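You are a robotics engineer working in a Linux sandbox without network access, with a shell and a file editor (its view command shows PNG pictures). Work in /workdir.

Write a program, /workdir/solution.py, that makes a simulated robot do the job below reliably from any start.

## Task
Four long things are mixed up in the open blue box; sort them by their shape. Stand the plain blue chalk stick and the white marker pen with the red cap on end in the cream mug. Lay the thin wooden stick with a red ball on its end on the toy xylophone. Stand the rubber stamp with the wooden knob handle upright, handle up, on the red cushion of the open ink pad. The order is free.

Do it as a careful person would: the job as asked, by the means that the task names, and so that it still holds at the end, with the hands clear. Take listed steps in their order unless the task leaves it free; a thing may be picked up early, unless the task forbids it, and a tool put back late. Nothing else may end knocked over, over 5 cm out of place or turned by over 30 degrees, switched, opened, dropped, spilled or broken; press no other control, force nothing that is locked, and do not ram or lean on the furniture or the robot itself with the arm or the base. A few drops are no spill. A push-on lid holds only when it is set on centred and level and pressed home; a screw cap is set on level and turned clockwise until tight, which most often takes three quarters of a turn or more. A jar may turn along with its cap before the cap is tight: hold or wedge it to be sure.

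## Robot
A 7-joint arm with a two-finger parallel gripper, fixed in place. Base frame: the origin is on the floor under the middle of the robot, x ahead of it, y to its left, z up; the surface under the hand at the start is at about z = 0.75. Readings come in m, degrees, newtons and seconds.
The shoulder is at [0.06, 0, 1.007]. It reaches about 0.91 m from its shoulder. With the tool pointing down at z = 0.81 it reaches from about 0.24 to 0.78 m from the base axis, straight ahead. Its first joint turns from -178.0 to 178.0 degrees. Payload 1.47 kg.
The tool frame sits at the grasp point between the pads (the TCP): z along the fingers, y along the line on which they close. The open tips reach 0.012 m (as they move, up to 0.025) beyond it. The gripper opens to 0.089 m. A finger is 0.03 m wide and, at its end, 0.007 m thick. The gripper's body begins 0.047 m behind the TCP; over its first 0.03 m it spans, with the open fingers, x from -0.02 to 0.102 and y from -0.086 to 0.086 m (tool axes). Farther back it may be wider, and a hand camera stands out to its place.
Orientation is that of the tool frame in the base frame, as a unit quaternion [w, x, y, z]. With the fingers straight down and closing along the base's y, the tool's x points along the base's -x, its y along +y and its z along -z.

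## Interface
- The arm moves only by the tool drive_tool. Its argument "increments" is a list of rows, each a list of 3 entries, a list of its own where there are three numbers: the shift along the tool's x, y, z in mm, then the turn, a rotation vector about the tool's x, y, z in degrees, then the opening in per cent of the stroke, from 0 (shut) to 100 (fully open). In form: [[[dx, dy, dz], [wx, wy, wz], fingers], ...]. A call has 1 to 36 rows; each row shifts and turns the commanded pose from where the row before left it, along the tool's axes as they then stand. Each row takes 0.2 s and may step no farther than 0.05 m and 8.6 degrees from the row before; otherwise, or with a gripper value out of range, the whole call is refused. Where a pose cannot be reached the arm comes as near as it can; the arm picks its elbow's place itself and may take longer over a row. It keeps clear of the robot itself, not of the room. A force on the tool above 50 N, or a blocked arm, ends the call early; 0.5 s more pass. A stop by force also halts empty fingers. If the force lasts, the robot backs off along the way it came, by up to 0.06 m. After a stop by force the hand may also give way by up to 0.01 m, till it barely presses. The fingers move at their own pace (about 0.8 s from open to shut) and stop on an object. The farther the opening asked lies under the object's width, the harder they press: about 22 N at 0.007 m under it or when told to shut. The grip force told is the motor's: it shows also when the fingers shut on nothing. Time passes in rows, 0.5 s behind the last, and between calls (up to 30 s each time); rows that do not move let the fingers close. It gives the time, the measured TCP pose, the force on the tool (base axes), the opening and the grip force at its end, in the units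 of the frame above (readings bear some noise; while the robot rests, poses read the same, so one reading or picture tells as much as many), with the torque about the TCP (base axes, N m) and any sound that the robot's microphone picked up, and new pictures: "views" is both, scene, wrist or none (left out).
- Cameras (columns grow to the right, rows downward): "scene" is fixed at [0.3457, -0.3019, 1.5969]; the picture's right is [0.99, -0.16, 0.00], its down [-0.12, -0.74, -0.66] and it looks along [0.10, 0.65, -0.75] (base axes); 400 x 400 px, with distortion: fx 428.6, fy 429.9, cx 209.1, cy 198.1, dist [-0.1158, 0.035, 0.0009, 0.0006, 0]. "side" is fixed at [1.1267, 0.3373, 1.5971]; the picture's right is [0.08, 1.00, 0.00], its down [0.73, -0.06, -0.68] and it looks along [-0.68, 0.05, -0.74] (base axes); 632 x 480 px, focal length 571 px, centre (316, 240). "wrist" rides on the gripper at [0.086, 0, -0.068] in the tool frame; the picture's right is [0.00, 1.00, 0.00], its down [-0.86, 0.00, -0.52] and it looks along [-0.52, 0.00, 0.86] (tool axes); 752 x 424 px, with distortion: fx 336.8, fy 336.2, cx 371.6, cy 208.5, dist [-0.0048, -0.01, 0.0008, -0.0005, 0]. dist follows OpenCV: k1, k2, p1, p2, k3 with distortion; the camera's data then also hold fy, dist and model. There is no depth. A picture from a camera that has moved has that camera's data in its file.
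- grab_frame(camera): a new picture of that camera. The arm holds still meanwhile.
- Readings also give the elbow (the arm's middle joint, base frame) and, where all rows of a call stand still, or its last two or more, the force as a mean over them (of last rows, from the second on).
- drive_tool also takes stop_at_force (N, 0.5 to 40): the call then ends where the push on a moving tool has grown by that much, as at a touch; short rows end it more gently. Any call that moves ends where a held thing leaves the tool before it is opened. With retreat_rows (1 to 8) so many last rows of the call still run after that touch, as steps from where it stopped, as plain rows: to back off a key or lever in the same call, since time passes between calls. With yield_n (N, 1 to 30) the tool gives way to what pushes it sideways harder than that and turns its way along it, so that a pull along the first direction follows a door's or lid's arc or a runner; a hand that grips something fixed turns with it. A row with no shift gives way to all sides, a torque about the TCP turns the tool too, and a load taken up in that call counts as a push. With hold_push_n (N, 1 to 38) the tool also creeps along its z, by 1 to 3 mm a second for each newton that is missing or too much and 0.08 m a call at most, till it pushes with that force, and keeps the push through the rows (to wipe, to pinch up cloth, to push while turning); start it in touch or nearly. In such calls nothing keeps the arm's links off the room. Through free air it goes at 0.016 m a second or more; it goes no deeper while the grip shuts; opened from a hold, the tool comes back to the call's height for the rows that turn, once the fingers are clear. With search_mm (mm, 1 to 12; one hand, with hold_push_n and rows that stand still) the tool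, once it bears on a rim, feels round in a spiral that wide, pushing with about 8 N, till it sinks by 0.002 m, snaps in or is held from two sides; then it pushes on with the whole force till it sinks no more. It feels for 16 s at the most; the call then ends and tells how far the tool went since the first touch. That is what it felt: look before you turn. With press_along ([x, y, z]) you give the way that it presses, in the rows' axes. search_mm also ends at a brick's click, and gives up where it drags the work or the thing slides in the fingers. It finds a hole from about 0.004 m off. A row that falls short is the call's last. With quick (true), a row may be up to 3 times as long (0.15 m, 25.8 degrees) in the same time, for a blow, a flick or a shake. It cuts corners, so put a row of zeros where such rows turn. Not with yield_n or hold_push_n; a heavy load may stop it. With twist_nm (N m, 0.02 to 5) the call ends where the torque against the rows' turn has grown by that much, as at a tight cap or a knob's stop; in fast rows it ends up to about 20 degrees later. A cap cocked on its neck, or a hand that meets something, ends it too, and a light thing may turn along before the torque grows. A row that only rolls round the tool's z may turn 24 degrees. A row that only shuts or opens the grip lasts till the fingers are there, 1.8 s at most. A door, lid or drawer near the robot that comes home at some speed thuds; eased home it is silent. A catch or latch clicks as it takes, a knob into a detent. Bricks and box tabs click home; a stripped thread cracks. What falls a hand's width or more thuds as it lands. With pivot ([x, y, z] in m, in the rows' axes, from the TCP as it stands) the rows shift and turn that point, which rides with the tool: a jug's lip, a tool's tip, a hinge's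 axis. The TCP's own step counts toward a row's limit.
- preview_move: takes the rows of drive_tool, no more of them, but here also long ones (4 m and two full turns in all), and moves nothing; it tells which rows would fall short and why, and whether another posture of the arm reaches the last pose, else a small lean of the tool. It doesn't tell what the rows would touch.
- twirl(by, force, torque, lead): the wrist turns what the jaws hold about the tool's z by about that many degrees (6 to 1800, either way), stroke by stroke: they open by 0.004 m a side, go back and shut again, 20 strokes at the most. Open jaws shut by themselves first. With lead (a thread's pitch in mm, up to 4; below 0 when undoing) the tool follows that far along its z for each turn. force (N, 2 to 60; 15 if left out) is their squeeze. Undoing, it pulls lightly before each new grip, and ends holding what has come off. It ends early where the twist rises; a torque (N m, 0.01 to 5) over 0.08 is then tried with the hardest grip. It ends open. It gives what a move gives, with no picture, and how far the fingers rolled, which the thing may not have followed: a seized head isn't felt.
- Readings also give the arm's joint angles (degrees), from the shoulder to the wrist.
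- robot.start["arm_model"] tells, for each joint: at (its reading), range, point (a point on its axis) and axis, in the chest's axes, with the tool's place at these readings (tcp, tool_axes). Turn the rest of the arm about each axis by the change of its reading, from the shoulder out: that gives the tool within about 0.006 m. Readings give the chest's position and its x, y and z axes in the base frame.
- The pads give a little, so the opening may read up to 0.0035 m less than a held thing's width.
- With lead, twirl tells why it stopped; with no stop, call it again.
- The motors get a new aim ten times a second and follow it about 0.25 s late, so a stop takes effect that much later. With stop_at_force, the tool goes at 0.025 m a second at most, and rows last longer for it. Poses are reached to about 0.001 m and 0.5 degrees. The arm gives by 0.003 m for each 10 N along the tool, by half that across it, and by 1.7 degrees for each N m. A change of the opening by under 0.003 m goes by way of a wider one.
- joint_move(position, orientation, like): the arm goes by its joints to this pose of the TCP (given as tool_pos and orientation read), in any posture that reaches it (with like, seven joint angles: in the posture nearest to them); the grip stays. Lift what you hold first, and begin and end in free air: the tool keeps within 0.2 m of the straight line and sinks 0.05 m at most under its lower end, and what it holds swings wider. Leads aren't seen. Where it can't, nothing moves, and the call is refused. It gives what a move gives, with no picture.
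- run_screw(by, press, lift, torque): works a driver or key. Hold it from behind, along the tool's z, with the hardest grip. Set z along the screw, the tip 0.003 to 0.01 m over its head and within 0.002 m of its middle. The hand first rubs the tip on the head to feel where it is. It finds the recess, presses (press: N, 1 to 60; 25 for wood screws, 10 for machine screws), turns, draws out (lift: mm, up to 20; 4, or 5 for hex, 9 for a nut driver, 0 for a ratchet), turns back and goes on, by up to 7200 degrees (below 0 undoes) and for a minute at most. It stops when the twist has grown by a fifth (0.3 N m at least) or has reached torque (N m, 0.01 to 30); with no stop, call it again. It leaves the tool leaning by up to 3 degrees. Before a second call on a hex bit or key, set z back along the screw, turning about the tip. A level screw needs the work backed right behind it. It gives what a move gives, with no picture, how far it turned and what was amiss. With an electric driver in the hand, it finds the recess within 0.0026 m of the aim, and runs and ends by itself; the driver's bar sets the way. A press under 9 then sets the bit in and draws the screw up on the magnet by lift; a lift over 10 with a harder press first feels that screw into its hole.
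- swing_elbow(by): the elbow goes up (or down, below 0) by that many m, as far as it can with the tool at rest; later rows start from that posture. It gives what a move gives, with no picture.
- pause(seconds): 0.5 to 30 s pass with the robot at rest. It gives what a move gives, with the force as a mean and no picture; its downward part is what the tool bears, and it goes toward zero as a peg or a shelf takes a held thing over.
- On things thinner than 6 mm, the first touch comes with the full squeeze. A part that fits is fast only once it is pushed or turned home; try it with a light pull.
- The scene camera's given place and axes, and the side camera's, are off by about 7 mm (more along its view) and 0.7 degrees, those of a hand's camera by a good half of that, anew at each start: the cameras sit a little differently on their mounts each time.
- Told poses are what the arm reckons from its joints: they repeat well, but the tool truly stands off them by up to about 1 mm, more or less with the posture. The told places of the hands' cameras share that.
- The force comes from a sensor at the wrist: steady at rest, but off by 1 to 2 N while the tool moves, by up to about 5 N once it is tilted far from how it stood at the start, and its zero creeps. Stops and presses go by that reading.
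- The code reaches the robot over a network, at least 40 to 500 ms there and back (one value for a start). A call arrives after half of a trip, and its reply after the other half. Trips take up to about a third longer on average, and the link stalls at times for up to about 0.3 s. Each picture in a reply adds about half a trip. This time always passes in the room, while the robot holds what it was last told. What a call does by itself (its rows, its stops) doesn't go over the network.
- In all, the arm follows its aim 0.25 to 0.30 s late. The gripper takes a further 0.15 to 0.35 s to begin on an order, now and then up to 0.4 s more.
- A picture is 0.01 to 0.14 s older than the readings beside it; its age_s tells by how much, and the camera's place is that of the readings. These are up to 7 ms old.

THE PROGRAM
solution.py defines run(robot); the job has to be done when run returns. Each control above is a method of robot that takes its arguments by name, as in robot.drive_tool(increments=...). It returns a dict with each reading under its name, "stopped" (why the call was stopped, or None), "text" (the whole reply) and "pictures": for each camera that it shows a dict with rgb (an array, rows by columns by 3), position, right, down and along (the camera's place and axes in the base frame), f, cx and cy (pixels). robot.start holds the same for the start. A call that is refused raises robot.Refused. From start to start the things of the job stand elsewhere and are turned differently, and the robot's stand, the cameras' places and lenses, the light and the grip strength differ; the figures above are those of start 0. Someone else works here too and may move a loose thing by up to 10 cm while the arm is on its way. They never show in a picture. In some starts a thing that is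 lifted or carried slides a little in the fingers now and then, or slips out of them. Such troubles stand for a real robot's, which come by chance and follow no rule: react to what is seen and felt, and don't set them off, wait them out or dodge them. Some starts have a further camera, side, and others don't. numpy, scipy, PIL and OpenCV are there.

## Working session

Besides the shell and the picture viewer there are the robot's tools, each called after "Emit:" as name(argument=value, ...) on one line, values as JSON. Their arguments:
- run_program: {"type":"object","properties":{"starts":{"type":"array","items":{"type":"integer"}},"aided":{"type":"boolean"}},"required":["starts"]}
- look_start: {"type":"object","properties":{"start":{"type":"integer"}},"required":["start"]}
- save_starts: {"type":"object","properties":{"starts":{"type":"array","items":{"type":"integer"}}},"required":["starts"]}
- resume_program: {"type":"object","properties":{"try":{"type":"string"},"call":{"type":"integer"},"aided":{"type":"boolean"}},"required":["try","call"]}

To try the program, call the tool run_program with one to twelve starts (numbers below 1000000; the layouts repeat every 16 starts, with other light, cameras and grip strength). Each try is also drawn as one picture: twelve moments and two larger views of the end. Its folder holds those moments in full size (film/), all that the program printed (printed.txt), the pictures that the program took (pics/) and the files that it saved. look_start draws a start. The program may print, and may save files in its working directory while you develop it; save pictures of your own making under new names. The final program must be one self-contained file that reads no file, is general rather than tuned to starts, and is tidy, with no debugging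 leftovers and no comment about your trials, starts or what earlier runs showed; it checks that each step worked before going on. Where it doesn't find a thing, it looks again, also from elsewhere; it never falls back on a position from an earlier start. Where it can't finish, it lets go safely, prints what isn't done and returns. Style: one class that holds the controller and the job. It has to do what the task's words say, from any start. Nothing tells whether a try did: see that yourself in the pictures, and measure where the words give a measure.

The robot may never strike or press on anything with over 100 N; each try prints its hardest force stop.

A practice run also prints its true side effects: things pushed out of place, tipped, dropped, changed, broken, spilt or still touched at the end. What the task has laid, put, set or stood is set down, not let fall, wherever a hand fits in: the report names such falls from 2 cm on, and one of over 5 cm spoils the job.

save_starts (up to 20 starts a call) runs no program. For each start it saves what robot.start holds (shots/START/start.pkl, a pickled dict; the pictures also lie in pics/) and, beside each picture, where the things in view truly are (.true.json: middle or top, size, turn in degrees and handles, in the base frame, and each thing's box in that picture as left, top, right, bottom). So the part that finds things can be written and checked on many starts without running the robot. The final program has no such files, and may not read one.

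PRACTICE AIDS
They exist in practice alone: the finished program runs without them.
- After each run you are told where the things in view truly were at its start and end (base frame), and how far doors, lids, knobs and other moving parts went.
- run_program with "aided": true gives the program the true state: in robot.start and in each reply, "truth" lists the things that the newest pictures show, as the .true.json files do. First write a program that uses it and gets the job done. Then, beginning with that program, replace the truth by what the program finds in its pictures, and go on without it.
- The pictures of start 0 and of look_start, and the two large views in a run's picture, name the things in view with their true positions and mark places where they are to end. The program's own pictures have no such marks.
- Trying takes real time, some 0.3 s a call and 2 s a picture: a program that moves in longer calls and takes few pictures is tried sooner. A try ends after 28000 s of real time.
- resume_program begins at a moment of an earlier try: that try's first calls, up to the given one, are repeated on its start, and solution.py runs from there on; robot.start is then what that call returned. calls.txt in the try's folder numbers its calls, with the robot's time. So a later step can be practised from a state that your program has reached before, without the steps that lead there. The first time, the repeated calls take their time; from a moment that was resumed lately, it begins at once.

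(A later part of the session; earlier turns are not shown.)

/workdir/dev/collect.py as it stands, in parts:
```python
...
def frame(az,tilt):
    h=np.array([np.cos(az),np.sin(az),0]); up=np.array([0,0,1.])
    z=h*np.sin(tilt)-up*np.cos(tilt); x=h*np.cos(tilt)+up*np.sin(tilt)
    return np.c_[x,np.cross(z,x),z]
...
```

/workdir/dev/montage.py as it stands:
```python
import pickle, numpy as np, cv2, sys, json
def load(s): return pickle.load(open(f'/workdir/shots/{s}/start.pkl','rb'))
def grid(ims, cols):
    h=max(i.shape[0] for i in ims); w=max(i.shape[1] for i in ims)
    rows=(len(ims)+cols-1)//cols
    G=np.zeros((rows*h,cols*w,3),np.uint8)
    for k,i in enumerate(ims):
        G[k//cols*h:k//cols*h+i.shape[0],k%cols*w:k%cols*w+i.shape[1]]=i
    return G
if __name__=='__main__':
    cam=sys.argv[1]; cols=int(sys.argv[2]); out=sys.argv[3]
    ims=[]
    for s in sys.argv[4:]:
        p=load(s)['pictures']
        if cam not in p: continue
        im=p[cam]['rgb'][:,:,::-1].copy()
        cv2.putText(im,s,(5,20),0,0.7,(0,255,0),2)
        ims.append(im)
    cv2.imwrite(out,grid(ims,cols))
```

View /workdir/dev/v.png

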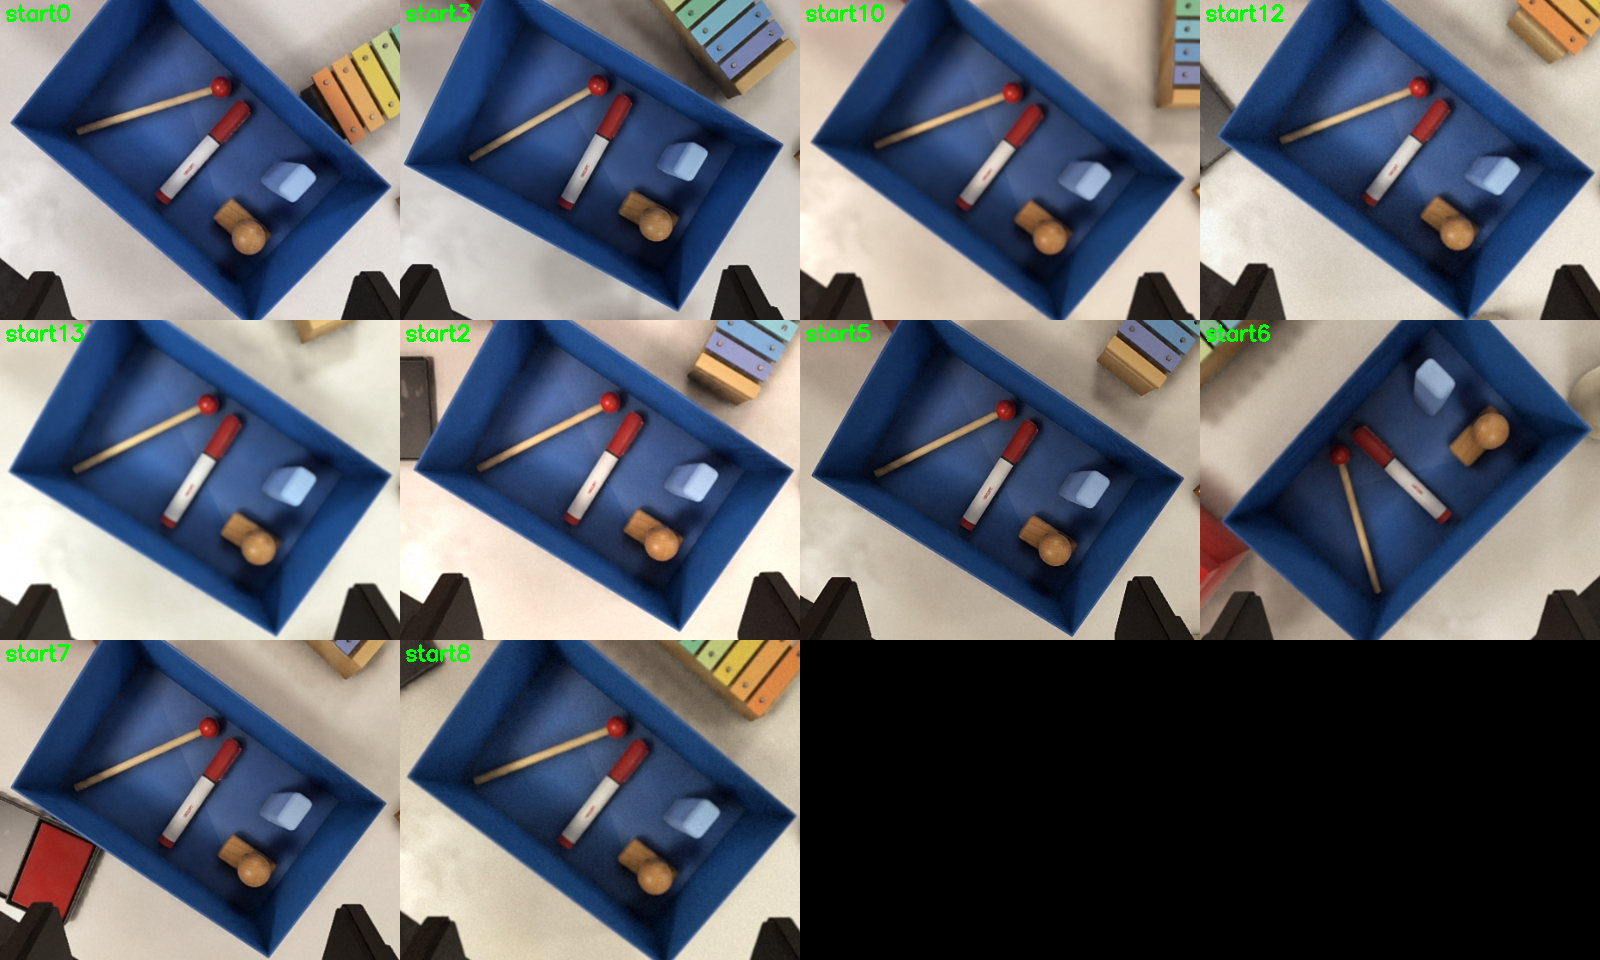

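```bash
cd /workdir
cat > dev/a4.py <<'E'
import sys,glob; sys.path.insert(0,'dev')
from montage import *
def white(rgb):
    px=rgb[::4,::4].reshape(-1,3).astype(np.float32); v=px.max(1); s=1-px.min(1)/(v+1)
    ok=(s<0.25)&(v>110)
    w=np.median(px[ok],0)
    for _ in range(3):
        n=px/w; ok=(1-n.min(1)/(n.max(1)+1e-3)<0.05)&(n.max(1)>0.75); w=np.median(px[ok],0)
    return w
ims=[]
for d in ['003_start0','004_start8','004_start13','004_start2']:
    D=pickle.load(open(f'runs/{d}/data.pkl','rb'))
    print(d,[white(r['pictures']['wrist']['rgb']) for t,r in D])
    rgb=[r for t,r in D if t=='box'][1]['pictures']['wrist']['rgb']
    n=cv2.GaussianBlur(rgb.astype(np.float32)/white(rgb),(0,0),0.8); hsv=cv2.cvtColor(n,cv2.COLOR_RGB2HSV)
    ims.append(np.clip(n[:,:,::-1]*200,0,255).astype(np.uint8))
    ims.append(cv2.applyColorMap(np.clip(hsv[...,1]*255,0,255).astype(np.uint8),cv2.COLORMAP_TURBO))
cv2.imwrite('dev/v.png',grid(ims,2))
E
python3 dev/a4.py | sed 's/array//g; s/, dtype=float32//g'
```

```text
003_start0 [([218., 212., 205.]), ([226., 221., 216.]), ([243., 236., 230.]), ([218., 211., 206.]), ([216., 209., 205.]), ([229., 222., 216.]), ([237., 231., 226.]), ([223., 217., 211.]), ([228., 220., 215.]), ([236., 229., 223.])]
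004_start8 [([226., 214., 188.]), ([215., 205., 180.]), ([210., 199., 174.]), ([218., 207., 182.]), ([200., 191., 170.]), ([205., 193., 169.]), ([210., 201., 179.]), ([202., 193., 170.]), ([203., 192., 167.]), ([215., 203., 177.])]
004_start13 [([231., 229., 213.]), ([221., 220., 205.]), ([226., 224., 208.]), ([236., 234., 218.]), ([221., 219., 204.]), ([212., 210., 195.]), ([234., 232., 217.]), ([230., 228., 212.]), ([207., 206., 190.]), ([210., 208., 194.])]
004_start2 [([241., 220., 199.]), ([245., 227., 208.]), ([252., 231., 211.]), ([246., 226., 207.]), ([239., 220., 202.]), ([232., 213., 195.]), ([250., 230., 212.]), ([249., 228., 204.]), ([243., 222., 203.]), ([252., 232., 212.])]
```

View /workdir/dev/v.png

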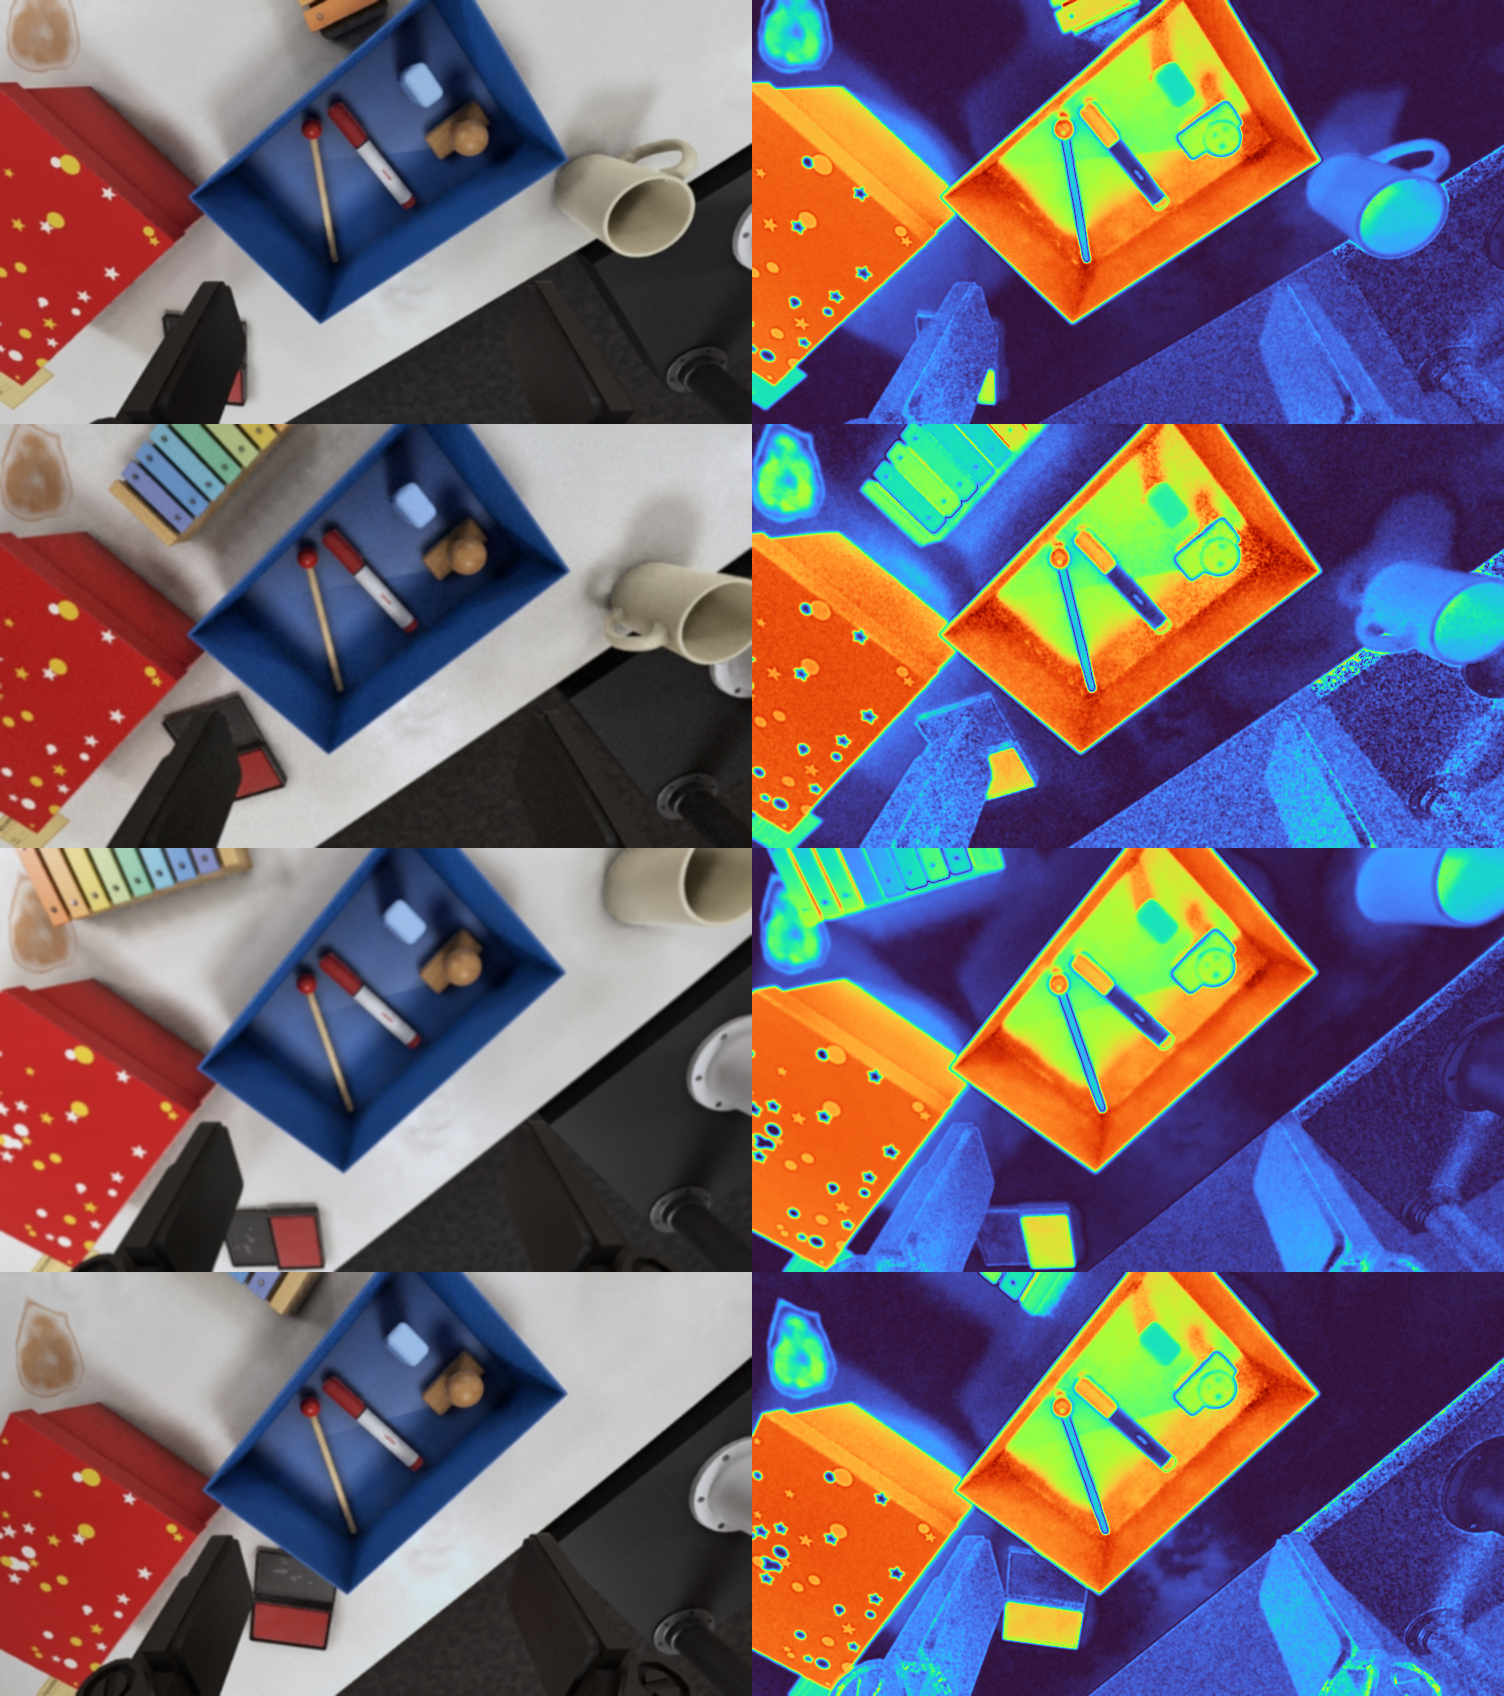

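```bash
cd /workdir; mkdir -p src; cat > src/a_geo.py <<'E'
from types import SimpleNamespace

import cv2
import numpy as np
from scipy.spatial.transform import Rotation

# ---------------------------------------------------------------- geometry
# Lengths are in metres, angles in degrees, poses are 4 x 4 matrices.

UP = np.array([0.0, 0.0, 1.0])


def shift(x=0.0, y=0.0, z=0.0):
    pose = np.tile(np.eye(4), np.broadcast(x, y, z).shape + (1, 1))
    pose[..., 0, 3], pose[..., 1, 3], pose[..., 2, 3] = x, y, z
    return pose


def turn(axis, angle):
    angle = np.radians(angle)
    i, j = {"x": (1, 2), "y": (2, 0), "z": (0, 1)}[axis]
    pose = np.tile(np.eye(4), np.shape(angle) + (1, 1))
    pose[..., i, i] = pose[..., j, j] = np.cos(angle)
    pose[..., j, i], pose[..., i, j] = np.sin(angle), -np.sin(angle)
    return pose


def twist(step):
    """The pose of a shift step[:3] with a rotation vector step[3:] (radians)."""
    pose = shift(*step[:3])
    pose[:3, :3] = Rotation.from_rotvec(step[3:]).as_matrix()
    return pose


def invert(pose):
    return np.linalg.inv(pose)


def carry(pose, points):
    """Points (n x 3) given in the frame of one or many poses, in the outer frame."""
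    return points @ np.swapaxes(pose[..., :3, :3], -1, -2) + pose[..., None, :3, 3]


def heading(vector):
    return np.degrees(np.arctan2(vector[..., 1], vector[..., 0]))


def wrap(angle):
    return (angle + 180.0) % 360.0 - 180.0


def cuboid(x, y, z):
    """The corners of a block, given its range along each axis."""
    return np.array([[a, b, c] for a in x for b in y for c in z], float)


def lathe(*rings, sides=24):
    """Points of a round body about z, given as (height, radius) rings."""
    angle = np.linspace(0, 2 * np.pi, sides, endpoint=False)
    return np.concatenate([np.c_[r * np.cos(angle), r * np.sin(angle), np.full(sides, z)]
                           for z, r in rings])


def ball(z, radius, height=None):
    angle = np.linspace(0, np.pi, 11)
    return lathe(*zip(z + (height or radius) * np.cos(angle), radius * np.sin(angle)), sides=20)


def rounded(x, y, corner, *heights):
    """Points of an upright prism of half sides x and y with rounded edges."""
    ring = lathe((0, corner), sides=16) @ turn("z", 11.25)[:3, :3]
    ring[:, :2] += np.sign(ring[:, :2]) * [x - corner, y - corner]
    return np.concatenate([ring + z * UP for z in heights])
E
cat > dev/a5.py <<'E'
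import sys,glob; sys.path.insert(0,'dev')
from montage import *
from scipy.spatial.transform import Rotation as Ro
np.set_printoptions(precision=4,suppress=True,linewidth=200)
D=pickle.load(open('runs/003_start3/data.pkl','rb'))
for t,st in D[:6]:
    q=st['orientation']; R=Ro.from_quat([*q[1:],q[0]]).as_matrix(); p=np.array(st['tool_pos']); w=st['pictures']['wrist']
    print(R.T@(w['position']-p),R.T@w['along'],R.T@w['right'])
print(set((w['f'],w['cx'],w['cy'],w['rgb'].shape) for w in [load(s)['pictures']['wrist'] for s in range(60)]))
print([s for s in range(60) if 'side' not in load(s)['pictures']])
def crop(run,i,c,r,k=None):
    D=pickle.load(open(f'runs/{run}/data.pkl','rb')); im=D[i][1]['pictures']['wrist']['rgb'][:,:,::-1].copy()
    return cv2.resize(cv2.getRectSubPix(im,(2*r,2*r),c),(400,400),interpolation=cv2.INTER_CUBIC)
cv2.imwrite('dev/v.png',grid([crop('003_start3',6,(430,190),60),crop('003_start3',5,(340,225),60),crop('003_start3',3,(365,150),75),crop('003_start3',7,(352,155),80),
 crop('003_start3',8,(360,180),130),crop('003_start3',9,(400,180),110),crop('003_start3',5,(135,235),80),crop('003_start0',4,(350,60),70)],4))
E
python3 dev/a5.py
```

```text
[ 0.0869 -0.001  -0.067 ] [-0.5177  0.0007  0.8556] [-0.0001  1.     -0.0008]
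[ 0.0875 -0.0001 -0.0667] [-0.5171  0.0002  0.8559] [-0.0003  1.     -0.0004]
[ 0.0872  0.0004 -0.067 ] [-0.5163  0.001   0.8564] [ 0.0006  1.     -0.0008]
[ 0.0877 -0.0001 -0.0668] [-0.5164 -0.0002  0.8564] [0.0003 1.0001 0.0005]
[ 0.0867 -0.001  -0.0672] [-0.5184 -0.0023  0.8551] [-0.0019  1.      0.0015]
[ 0.0872  0.0014 -0.067 ] [-0.5171 -0.0003  0.8559] [0.0001 1.0001 0.0004]
{(336.8, 371.6, 208.5, (424, 752, 3))}
[]
```

View /workdir/dev/v.png

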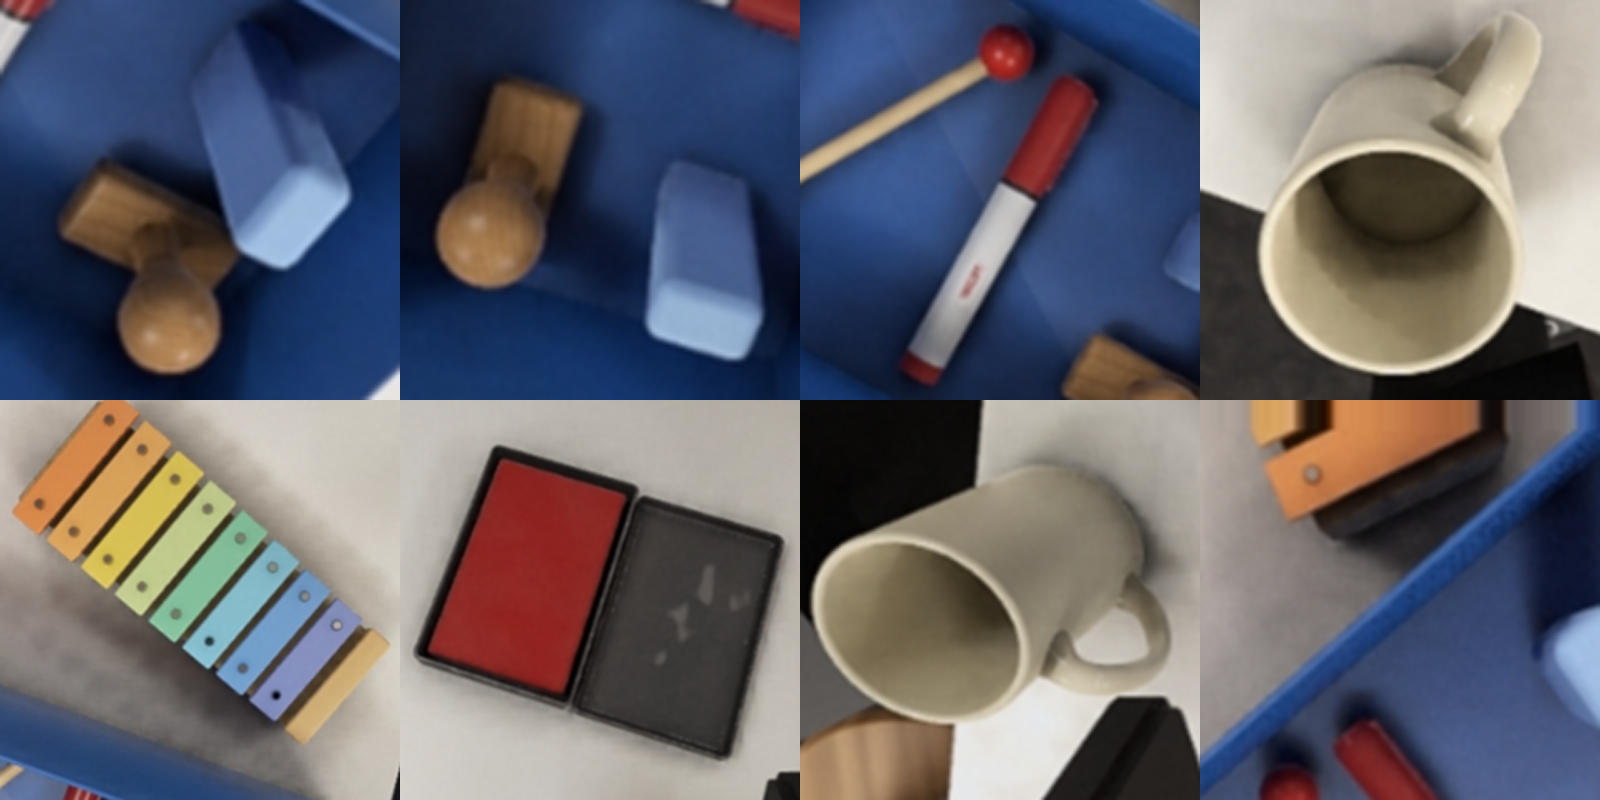

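```bash
cd /workdir; cat > src/c_vision.py <<'E'

# ------------------------------------------------------------------ vision


def table_white(rgb, previous=None):
    """The colour of the bare table in a picture, which stands for white."""
    pixels = rgb[::4, ::4].reshape(-1, 3).astype(np.float32) + 1
    white = np.float32([215, 205, 190]) if previous is None else previous
    for spread in (0.2, 0.08, 0.05) if previous is None else (0.06, 0.04):
        level = pixels / white
        plain = (level.min(1) > (1 - spread) * level.max(1)) & (level.max(1) > 0.7)
        if plain.mean() > 0.05:
            white = np.median(pixels[plain], axis=0)
    return white


def make_view(picture, white):
    """A picture made white-balanced and free of distortion, with its camera."""
    focal = np.array([picture["f"], picture.get("fy", picture["f"])])
    centre = np.array([picture["cx"], picture["cy"]])
    matrix = np.array([[focal[0], 0, centre[0]], [0, focal[1], centre[1]], [0, 0, 1]])
    height, width = picture["rgb"].shape[:2]
    maps = cv2.initUndistortRectifyMap(matrix, np.array(picture.get("dist", np.zeros(5)), float),
                                       None, matrix, (width, height), cv2.CV_32FC1)
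    image = cv2.remap(picture["rgb"].astype(np.float32) / white, *maps, cv2.INTER_LINEAR,
                      borderMode=cv2.BORDER_REPLICATE)
    image = cv2.GaussianBlur(image, (0, 0), 0.6)
    pose = shift(*picture["position"])
    axes = np.c_[picture["right"], picture["down"], picture["along"]]
    pose[:3, :3] = Rotation.from_matrix(axes).as_matrix()
    clear = np.zeros((height, width), np.float32)
    clear[3:-3, 3:-3] = 1
    return SimpleNamespace(image=image, hsv=cv2.cvtColor(image, cv2.COLOR_RGB2HSV), pose=pose,
                           focal=focal, centre=centre, clear=clear, colours={})


def colour_map(view, colour, blur=0):
    """How well each pixel matches a named colour, from 0 to 1."""
    if (colour, blur) not in view.colours:
        if blur:
            match = cv2.GaussianBlur(colour_map(view, colour), (0, 0), blur)
        else:
            hue, *limits = COLOURS[colour]
            match = np.ones(view.clear.shape, np.float32)
            if hue:
                off = np.abs(wrap(view.hsv[..., 0] - hue[0]))
                match *= np.clip((hue[1] - off) / 8 + 0.5, 0, 1)
            for channel, (low, high), soft in zip((1, 2), limits, (0.06, 0.1)):
                level = view.hsv[..., channel]
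                match *= np.clip(np.minimum(level - low, high - level) / soft + 0.5, 0, 1)
        view.colours[colour, blur] = match
    return view.colours[colour, blur]


def project(view, points):
    local = (points - view.pose[:3, 3]) @ view.pose[:3, :3]
    return local[..., :2] / np.maximum(local[..., 2:], 1e-3) * view.focal + view.centre


def on_level(view, pixels, height):
    """Where the lines of sight through pixels meet a level plane."""
    rays = np.c_[(pixels - view.centre) / view.focal, np.ones(len(pixels))] @ view.pose[:3, :3].T
    eye = view.pose[:3, 3]
    return eye + rays * ((height - eye[2]) / np.minimum(rays[:, 2:], -1e-3))


def sample(image, pixels):
    """The image between its pixels; zero outside it."""
    flat = np.clip(pixels.reshape(-1, 2), -10, 1e4).astype(np.float32)
    grid = np.resize(flat, (len(flat) // 1024 + 1, 1024, 2))
    values = cv2.remap(image, grid, None, cv2.INTER_LINEAR)
    return values.reshape(-1, *image.shape[2:])[:len(flat)].reshape(pixels.shape[:-1] + image.shape[2:])


def cover(view, bodies, margin):
    """Marks what convex bodies (arrays of points) hide in a view as not seen."""
    for points in bodies:
        if ((points - view.pose[:3, 3]) @ view.pose[:3, 2]).min() > 0.005:
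            hull = cv2.convexHull(np.clip(project(view, points), -4000, 4000).astype(np.int32))
            cv2.fillConvexPoly(view.clear, hull, 0)
            cv2.polylines(view.clear, [hull], True, 0, 2 * margin + 1)


def outline(view, parts, pose):
    """For each part the visible points of its outline, with their outward normals."""
    rings = []
    for part in parts:
        points = carry(pose, part.points)
        pixels = np.clip(project(view, points), -4000, 4000)
        order = cv2.convexHull(pixels.astype(np.float32), returnPoints=False)[:, 0]
        sides = np.roll(pixels[order], -1, 0) - pixels[order]
        lengths = np.linalg.norm(sides, axis=1) + 1e-9
        normals = np.c_[sides[:, 1], -sides[:, 0]] / lengths[:, None]
        rings.append((points[order], pixels[order], lengths, normals,
                      np.linalg.norm(points.mean(0) - view.pose[:3, 3])))
    for part, (corners, _, lengths, normals, depth) in zip(parts, rings):
        if not part.colour:
            continue
        ends = np.cumsum(lengths)
        along = np.arange(1, ends[-1], max(2.0, ends[-1] / 240))
        side = np.searchsorted(ends, along)
        left = ((ends[side] - along) / lengths[side])[:, None]
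        points = corners[side] * left + np.roll(corners, -1, 0)[side] * (1 - left)
        pixels = project(view, points)
        shown = sample(view.clear, pixels) > 0.99
        for other, (_, ring, _, outward, other_depth) in zip(parts, rings):
            if other is not part and other.solid and part.solid and (
                    other.colour == part.colour or other_depth < depth):
                outside = (pixels @ outward.T - (ring * outward).sum(1)).max(1)
                shown &= outside > (1.5 if other.colour == part.colour else -1.0)
        yield part, points[shown], normals[side][shown], len(along)


def find_edges(view, parts, pose, reach):
    """Looks across the outline, reach pixels either way, for the true edges.

    Gives the outline's points, each one's distance to its edge in pixels, how that
    shrinks as the point moves in space, and how clear the edge is."""
    offsets = np.arange(-reach - 2, reach + 2.1, 0.5)
    found = [(np.zeros((0, 3)), np.zeros(0), np.zeros((0, 3)), np.zeros(0))]
    for part, points, normals, _ in outline(view, parts, pose):
        if not len(points):
            continue
        pixels = project(view, points)
        lines = pixels[:, None] + offsets[:, None] * normals[:, None]
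        colours, match = sample(view.image, lines), sample(colour_map(view, part.colour), lines)
        contrast = np.linalg.norm(colours[:, 6:-2] - colours[:, 2:-6], axis=2)
        clarity = np.clip(match[:, :-8] - match[:, 8:], 0, 1) * sample(view.clear, lines[:, 4:-4])
        near = offsets[4:-4]
        best = np.argmax(contrast * clarity * (1 - 0.5 * (near / reach) ** 2), axis=1)
        peak = contrast * (np.abs(near - near[best, None]) <= 1.5)
        peak = np.clip(peak - 0.7 * peak.max(1, keepdims=True), 0, None) + 1e-9
        depth = (points - view.pose[:3, 3]) @ view.pose[:3, 2]
        slope = np.c_[normals * view.focal, -(normals * (pixels - view.centre)).sum(1)]
        found.append((points, (peak * near).sum(1) / peak.sum(1),
                      slope / depth[:, None] @ view.pose[:3, :3].T,
                      clarity[np.arange(len(best)), best]))
    return [np.concatenate(column) for column in zip(*found)]


def solve_robustly(slopes, gaps, weights, spread, moved, scale):
    """One least-squares step that ignores stray edges and heeds the expected spread."""
    step = np.zeros(len(spread))
    for _ in range(4):
        trust = weights / (1 + ((gaps - slopes @ step) / scale) ** 2) ** 2 * 0.1
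        step = np.linalg.solve((slopes.T * trust) @ slopes + np.diag(spread ** -2.0),
                               (slopes.T * trust) @ gaps - moved * spread ** -2.0)
    return step


def fit(views, parts, pose, spread, frame=None, reaches=(8, 6, 4, 3, 2)):
    """Moves a pose till the parts' outlines lie on the edges in all views.

    spread tells how freely it may shift along and turn about the axes of frame."""
    if frame is None:
        frame = shift(*carry(pose, np.concatenate([p.points.mean(0)[None] for p in parts])).mean(0))
    spread = np.r_[spread[:3], np.radians(spread[3:])] + 1e-7
    moved = np.zeros(6)
    for reach in reaches:
        edges = [find_edges(view, parts, pose, reach) for view in views]
        points, gaps, slopes, weights = (np.concatenate(column) for column in zip(*edges))
        points, slopes = carry(invert(frame), points), slopes @ frame[:3, :3]
        step = solve_robustly(np.c_[slopes, np.cross(points, slopes)], gaps, weights, spread,
                              moved, 0.6 * reach)
        pose = frame @ twist(step) @ invert(frame) @ pose
        moved += step
    return pose


def fit_camera(views, parts, pose):
    """Finds how the camera truly sits on its mount from views of a known body.

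    Corrects the views; gives that correction and the body's pose."""
    spread = np.r_[0.05, 0.05, 0.3, [0.004] * 3, [np.radians(0.4)] * 3]
    moved, correction = np.zeros(9), np.eye(4)
    for reach in (14, 10, 7, 5, 3, 3):
        rows = []
        for view in views:
            points, gaps, slopes, weights = find_edges(view, parts, pose, reach)
            local, local_slopes = carry(invert(view.pose), points), slopes @ view.pose[:3, :3]
            rows.append((np.c_[slopes[:, :2], np.cross(points - pose[:3, 3], slopes)[:, 2],
                               -local_slopes, -np.cross(local, local_slopes)], gaps, weights))
        step = solve_robustly(*(np.concatenate(column) for column in zip(*rows)), spread, moved,
                              0.6 * reach)
        place = shift(*pose[:3, 3])
        pose = place @ twist([*step[:2], 0, 0, 0, step[2]]) @ invert(place) @ pose
        correction = correction @ twist(step[3:])
        for view in views:
            view.pose = view.pose @ twist(step[3:])
        moved += step
    return correction, pose
E
cat > src/b_things.py <<'E'

TABLE = 0.75
COLOURS = {
    "navy": ((220, 22), (0.42, 2), (0.08, 2)),
}
def part(colour, points, solid=True):
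    return SimpleNamespace(colour=colour, points=points, solid=solid)
E
cat > dev/lib.py <<'E'
import sys,glob,json,pickle,time
sys.path.insert(0,'/workdir/dev')
from montage import grid,load
for f in sorted(glob.glob('/workdir/src/[a-e]_*.py')): exec(compile(open(f).read(),f,'exec'))
np.set_printoptions(precision=4,suppress=True,linewidth=200)
def tool_of(r):
    q=r['orientation']; T=shift(*r['tool_pos']); T[:3,:3]=Rotation.from_quat([*q[1:],q[0]]).as_matrix(); return T
def truth_of(s):
    th={}
    for c in ['scene','wrist','side']:
        for t in json.load(open(f'/workdir/shots/{s%16}/pics/000_{c}.true.json'))['things']: th[t['name']]=t
    return th
def tobgr(v,k=200): return np.clip(v.image[:,:,::-1]*k,0,255).astype(np.uint8).copy()
def draw(v,items,k=1,im=None):
    if im is None: im=cv2.resize(tobgr(v),None,fx=k,fy=k,interpolation=cv2.INTER_CUBIC)
    for parts,pose in items:
        for p,pts,n,_ in outline(v,parts,pose):
            for u in project(v,pts): cv2.circle(im,tuple(np.round((u+.5)*k-.5).astype(int).tolist()),0 if k<3 else 1,(0,255,0),-1)
    return im
E
cat > dev/t1.py <<'E'
from lib import *
M=np.eye(4); M[:3,:3]=Rotation.from_matrix(np.c_[[0,1,0],[-.856,0,-.517],[-.517,0,.856]]).as_matrix(); M[:3,3]=[.0864,0,-.0672]
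for mode in ['pic','tool']:
  for dims in [(0.1365,0.0865,0.097)]:
    BOX=[part('navy',cuboid((-dims[0],dims[0]),(-dims[1],dims[1]),(0,dims[2])))]
    print(mode,dims)
    for d in sorted(glob.glob('/workdir/runs/00[34]_*/data.pkl')):
        s=int(d.split('start')[1].split('/')[0]); D=pickle.load(open(d,'rb')); th=truth_of(s)
        w=None; V=[]
        for t,r in D:
            w=table_white(r['pictures']['wrist']['rgb'],w)
            if t=='box' or t=='survey':
                v=make_view(r['pictures']['wrist'],w); V.append(v)
                v.clear[270:,:260]=0; v.clear[270:,480:]=0
                if mode=='tool': v.pose=tool_of(r)@M
        c=th['marker pen']['centre']; T=shift(c[0],c[1],.75)@turn('z',th['marker pen']['yaw']-90)
        t0=time.time(); C,P=fit_camera(V,BOX,T)
        res=[]
        for v in V:
            p,g,sl,wt=find_edges(v,BOX,P,3); ok=wt>.4
            res.append((np.median(g[ok]),np.std(g[ok])) if ok.sum()>10 else (0,0))
        print(s,(P-T)[:2,3]*1e3,round(wrap(heading(P[:3,0])-heading(T[:3,0])),2),(C[:3,3]*1e3).round(1),Rotation.from_matrix(C[:3,:3]).as_rotvec(degrees=True).round(2),np.array(res).T.round(2).tolist())
E
cd dev; python3 t1.py
```

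```text
pic (0.1365, 0.0865, 0.097)
0 [-0.4917  2.5241] 0.1 [-1.8  1.1  1.8] [ 0.18 -0.02  0.08] [[-0.63, -0.4, -0.21, 0.27, 0.13, -0.12, -0.49], [0.96, 0.33, 0.34, 0.46, 0.31, 0.36, 0.94]]
3 [1.1716 0.1525] -0.06 [ 6.1  1.8 -1.4] [-0.01  0.22 -0.06] [[-0.23, -0.32, -0.34, 0.09, 0.07, 0.04, -0.25], [0.3, 0.18, 0.8, 0.26, 0.19, 0.35, 0.38]]
10 [ 0.1073 -1.7062] -0.08 [ 0.4  0.4 -5.2] [0.41 0.25 0.09] [[-0.72, -0.55, -0.8, 0.04, 0.03, 0.0, -0.45], [0.88, 0.17, 0.79, 0.35, 0.34, 0.3, 0.87]]
12 [2.3263 0.9978] -0.16 [-4.   2.6 -2.6] [ 0.33  0.09 -0.22] [[-0.3, -0.42, -0.78, 0.11, -0.07, -0.05, -0.41], [0.89, 0.25, 0.85, 0.44, 0.53, 0.46, 0.76]]
13 [ 0.4912 -0.7991] -0.19 [-0.7  2.6  0.1] [-0.02  0.24  0.17] [[-0.91, -0.49, -0.83, 0.22, 0.11, -0.16, -0.41], [0.66, 0.19, 0.58, 0.42, 0.37, 0.33, 0.4]]
2 [-0.8494  0.7502] -0.03 [-2.4  5.5 -1.7] [0.08 0.04 0.15] [[-0.65, -0.42, 0.16, 0.09, 0.01, -0.02, -0.43], [0.73, 0.16, 0.64, 0.39, 0.41, 0.33, 0.38]]
5 [-1.1625  0.3388] -0.03 [ 2.8  4.1 -6.5] [0.61 0.29 0.08] [[-0.56, -0.3, -0.43, -0.03, -0.09, -0.01, -0.26], [0.76, 0.21, 0.77, 0.36, 0.22, 0.2, 0.61]]
6 [-1.0154 -0.2509] 0.13 [ 0.9  1.6 -0.8] [ 0.24 -0.34  0.22] [[-0.73, -0.56, -0.66, 0.15, 0.01, -0.12, -0.73], [0.43, 0.48, 0.63, 0.71, 0.41, 0.43, 1.27]]
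7 [-1.4123  0.6162] -0.05 [ 0.6  2.1 -4. ] [ 0.18  0.26 -0.39] [[-0.28, -0.47, -1.11, -0.09, 0.1, -0.12, -0.16], [0.55, 0.29, 1.02, 0.47, 0.51, 0.41, 0.66]]
8 [ 0.8498 -1.4856] -0.16 [-1.2  0.5  6.7] [ 0.5  -0.07 -0.11] [[-0.37, -0.46, -0.7, 0.04, -0.02, 0.04, -0.17], [0.72, 0.16, 0.93, 0.27, 0.34, 0.31, 0.37]]
tool (0.1365, 0.0865, 0.097)
0 [-0.2878  0.3743] 0.05 [-1.2  0.7  2.1] [ 0.12 -0.1   0.05] [[-0.61, -0.47, -0.28, 0.12, -0.12, -0.18, 0.33], [0.94, 0.34, 0.3, 0.55, 0.43, 0.42, 0.73]]
3 [-0.3932  0.1362] -0.01 [ 5.7  1.2 -1.5] [-0.11  0.29 -0.09] [[-0.23, -0.34, -0.35, -0.02, -0.03, -0.02, -0.25], [0.33, 0.19, 0.74, 0.36, 0.33, 0.37, 0.47]]
10 [-0.0028 -0.1244] -0.04 [ 0.7 -0.1 -5.3] [0.31 0.19 0.08] [[-0.81, -0.58, -0.86, 0.16, 0.0, -0.19, -0.11], [0.89, 0.34, 0.83, 0.56, 0.4, 0.4, 0.38]]
12 [1.0775 0.5228] -0.13 [-4.3  2.3 -2.8] [ 0.23  0.14 -0.19] [[-0.48, -0.32, -0.79, 0.1, 0.04, 0.01, -0.32], [0.86, 0.29, 0.77, 0.47, 0.5, 0.45, 0.47]]
13 [0.159  0.1897] -0.09 [-0.8  3.1  0.2] [0.11 0.26 0.12] [[-0.87, -0.51, -0.5, 0.27, 0.07, -0.15, -0.26], [0.59, 0.26, 0.5, 0.4, 0.47, 0.36, 0.43]]
2 [-0.1093  0.472 ] -0.0 [-2.7  5.2 -1.8] [0.09 0.08 0.18] [[-0.61, -0.4, 0.22, 0.08, -0.04, -0.05, -0.51], [0.73, 0.17, 0.75, 0.36, 0.39, 0.31, 0.44]]
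5 [-0.0341 -0.0201] -0.06 [ 3.2  3.9 -6.6] [0.57 0.22 0.16] [[-0.48, -0.31, -0.85, -0.13, 0.09, -0.06, -0.02], [0.8, 0.19, 0.99, 0.4, 0.24, 0.26, 0.25]]
6 [-0.1578  0.2601] 0.16 [ 0.3  1.3 -1.1] [ 0.18 -0.23  0.3 ] [[-0.88, -0.47, -0.54, -0.13, -0.02, -0.1, -0.42], [0.51, 0.47, 0.94, 0.58, 0.37, 0.4, 1.48]]
7 [-0.4538 -0.4038] -0.06 [ 1.6  2.3 -4.1] [ 0.19  0.15 -0.42] [[-0.17, -0.48, -0.62, 0.05, 0.0, -0.09, -0.1], [0.59, 0.26, 1.02, 0.34, 0.43, 0.32, 0.64]]
8 [ 1.1672 -0.0474] -0.14 [-1.5 -0.3  6.4] [ 0.39 -0.03 -0.13] [[-0.26, -0.43, -0.61, -0.01, 0.03, -0.04, -0.14], [0.79, 0.2, 0.86, 0.19, 0.32, 0.29, 0.44]]
```

```bash
cd /workdir
python3 - <<'E'
s=open('/workdir/src/c_vision.py').read()
s=s.replace("""    spread = np.r_[0.05, 0.05, 0.3, [0.004] * 3, [np.radians(0.4)] * 3]
    moved, correction = np.zeros(9), np.eye(4)""","""    spread = np.r_[0.05, 0.05, 0.3, [0.004] * 3, [np.radians(0.4)] * 3, 0.5]
    moved, correction = np.zeros(10), np.eye(4)  # the last unknown: how far blur shifts an edge""")
s=s.replace("""-local_slopes, -np.cross(local, local_slopes)], gaps, weights))""","""-local_slopes, -np.cross(local, local_slopes), np.ones(len(gaps))],
                         gaps - moved[9], weights))""")
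s=s.replace("twist(step[3:])\n        for view","twist(step[3:9])\n        for view").replace("view.pose @ twist(step[3:])","view.pose @ twist(step[3:9])")
open('/workdir/src/c_vision.py','w').write(s)
E
cat >> dev/lib.py <<'E'
M0=np.eye(4); M0[:3,:3]=Rotation.from_matrix(np.c_[[0,1,0],[-.856,0,-.517],[-.517,0,.856]]).as_matrix(); M0[:3,3]=[.0864,0,-.0672]
def dataset(pat='/workdir/runs/00[34]_*/data.pkl'):
    BOXP=[part('navy',cuboid((-.1365,.1365),(-.0865,.0865),(0,.097)))]
    for d in sorted(glob.glob(pat)):
        s=int(d.split('start')[1].split('/')[0]); D=pickle.load(open(d,'rb')); th=truth_of(s); w=None; V=[]
        for t,r in D:
            w=table_white(r['pictures']['wrist']['rgb'],w); v=make_view(r['pictures']['wrist'],w); v.tag=t; V.append(v)
            v.pose=tool_of(r)@M0; v.tool=tool_of(r)
            cover(v,[carry(v.tool,cuboid((-.015,.015),(sg*.0444,sg*.053),(-.03,.012))) for sg in(1,-1)]+[carry(v.tool,cuboid((-.015,.015),(sg*.0444,sg*.08),(-.05,-.025))) for sg in(1,-1)],14)
        c=th['marker pen']['centre']; T=shift(c[0],c[1],.75)@turn('z',th['marker pen']['yaw']-90)
        C,P=fit_camera([v for v in V if v.tag in('box','survey')],BOXP,T)
        for v in V: v.pose=v.tool@M0@C
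        yield s,V,th,T,C,P
def mugc(th):
    t=th['mug']
    if 'top' in t: return np.array(t['top'][:2])
    a=np.radians(t['yaw']); return np.array(t['centre'][:2])-0.0185*np.array([np.cos(a),np.sin(a)])
def padc(th):
    t=th['ink pad']
    if 'top' in t: return np.array(t['top'][:2])
    a=np.radians(t['yaw']-90); return np.array(t['centre'][:2])+0.0365*np.array([np.cos(a),np.sin(a)])
def rectify(v,T,ex,ey,res):
    X,Y=np.meshgrid(np.arange(-ex,ex,res),np.arange(ey,-ey,-res))
    uv=project(v,carry(T,np.c_[X.ravel(),Y.ravel(),0*X.ravel()])).reshape(*X.shape,2).astype(np.float32)
    return cv2.remap(tobgr(v),uv,None,cv2.INTER_CUBIC)
def ticks(im,ex,ey,res):
    for x in np.arange(-round(ex*100),round(ex*100)+1):
        u=int((x/100+ex)/res); cv2.line(im,(u,0),(u,14 if x%5==0 else 6),(0,255,0)); cv2.line(im,(u,im.shape[0]//2-3),(u,im.shape[0]//2+3),(0,255,0))
    for y in np.arange(-round(ey*100),round(ey*100)+1):
        u=int((ey-y/100)/res); cv2.line(im,(0,u),(14 if y%5==0 else 6,u),(0,255,0)); cv2.line(im,(im.shape[1]//2-3,u),(im.shape[1]//2+3,u),(0,255,0))
    return im
E
cat > dev/t2.py <<'E'
from lib import *
ims=[]
for s,V,th,T,C,P in dataset():
    print(s,(P-T)[:2,3]*1e3,round(wrap(heading(P[:3,0])-heading(T[:3,0])),2),(C[:3,3]*1e3).round(1),Rotation.from_matrix(C[:3,:3]).as_rotvec(degrees=True).round(2))
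    if s==3:
        def R(v,c,z,yaw,ex=.1,ey=.05,res=.00025): ims.append(ticks(rectify(v,shift(c[0],c[1],z)@turn('z',yaw),ex,ey,res),ex,ey,res))
        t=th['toy xylophone']; R(V[8],t['centre'],.79,t['yaw']+90); R(V[2],t['centre'],.79,t['yaw']+90)
        t=th['marker pen']; R(V[3],t['centre'],.763,t['yaw'])
        t=th['xylophone mallet']; R(V[3],t['centre'],.761,t['yaw'])
        R(V[9],padc(th),.764,th['ink pad']['yaw'])
        R(V[7],mugc(th),.845,th['mug']['yaw'])
cv2.imwrite('v.png',grid(ims,2))
E
cd dev; python3 t2.py
```

```text
0 [-0.2713  0.2755] 0.03 [-1.2 -0.2  3.2] [-0.02 -0.09  0.07]
3 [-0.4203  0.0873] 0.08 [ 6.1  0.5 -0.4] [-0.19  0.25 -0.18]
10 [ 0.0766 -0.2291] 0.02 [ 0.6 -1.4 -3.3] [0.15 0.23 0.03]
12 [1.0982 0.3906] -0.07 [-4.1  1.  -1.7] [ 0.06  0.12 -0.26]
13 [0.1949 0.0751] -0.01 [-0.6  2.1  1.9] [-0.    0.24  0.06]
2 [-0.0457  0.416 ] -0.0 [-2.6  4.6 -0.3] [0.03 0.07 0.18]
5 [-0.0152 -0.0661] -0.01 [ 3.6  3.1 -5.5] [0.48 0.16 0.11]
6 [-0.0832  0.3291] 0.09 [ 0.2 -0.3  0.9] [-0.05 -0.25  0.39]
7 [-0.3987 -0.4665] 0.01 [ 1.7  1.6 -2.8] [ 0.12  0.15 -0.48]
8 [ 1.2102 -0.1332] -0.07 [-1.4 -1.2  7.4] [ 0.27 -0.02 -0.2 ]
```

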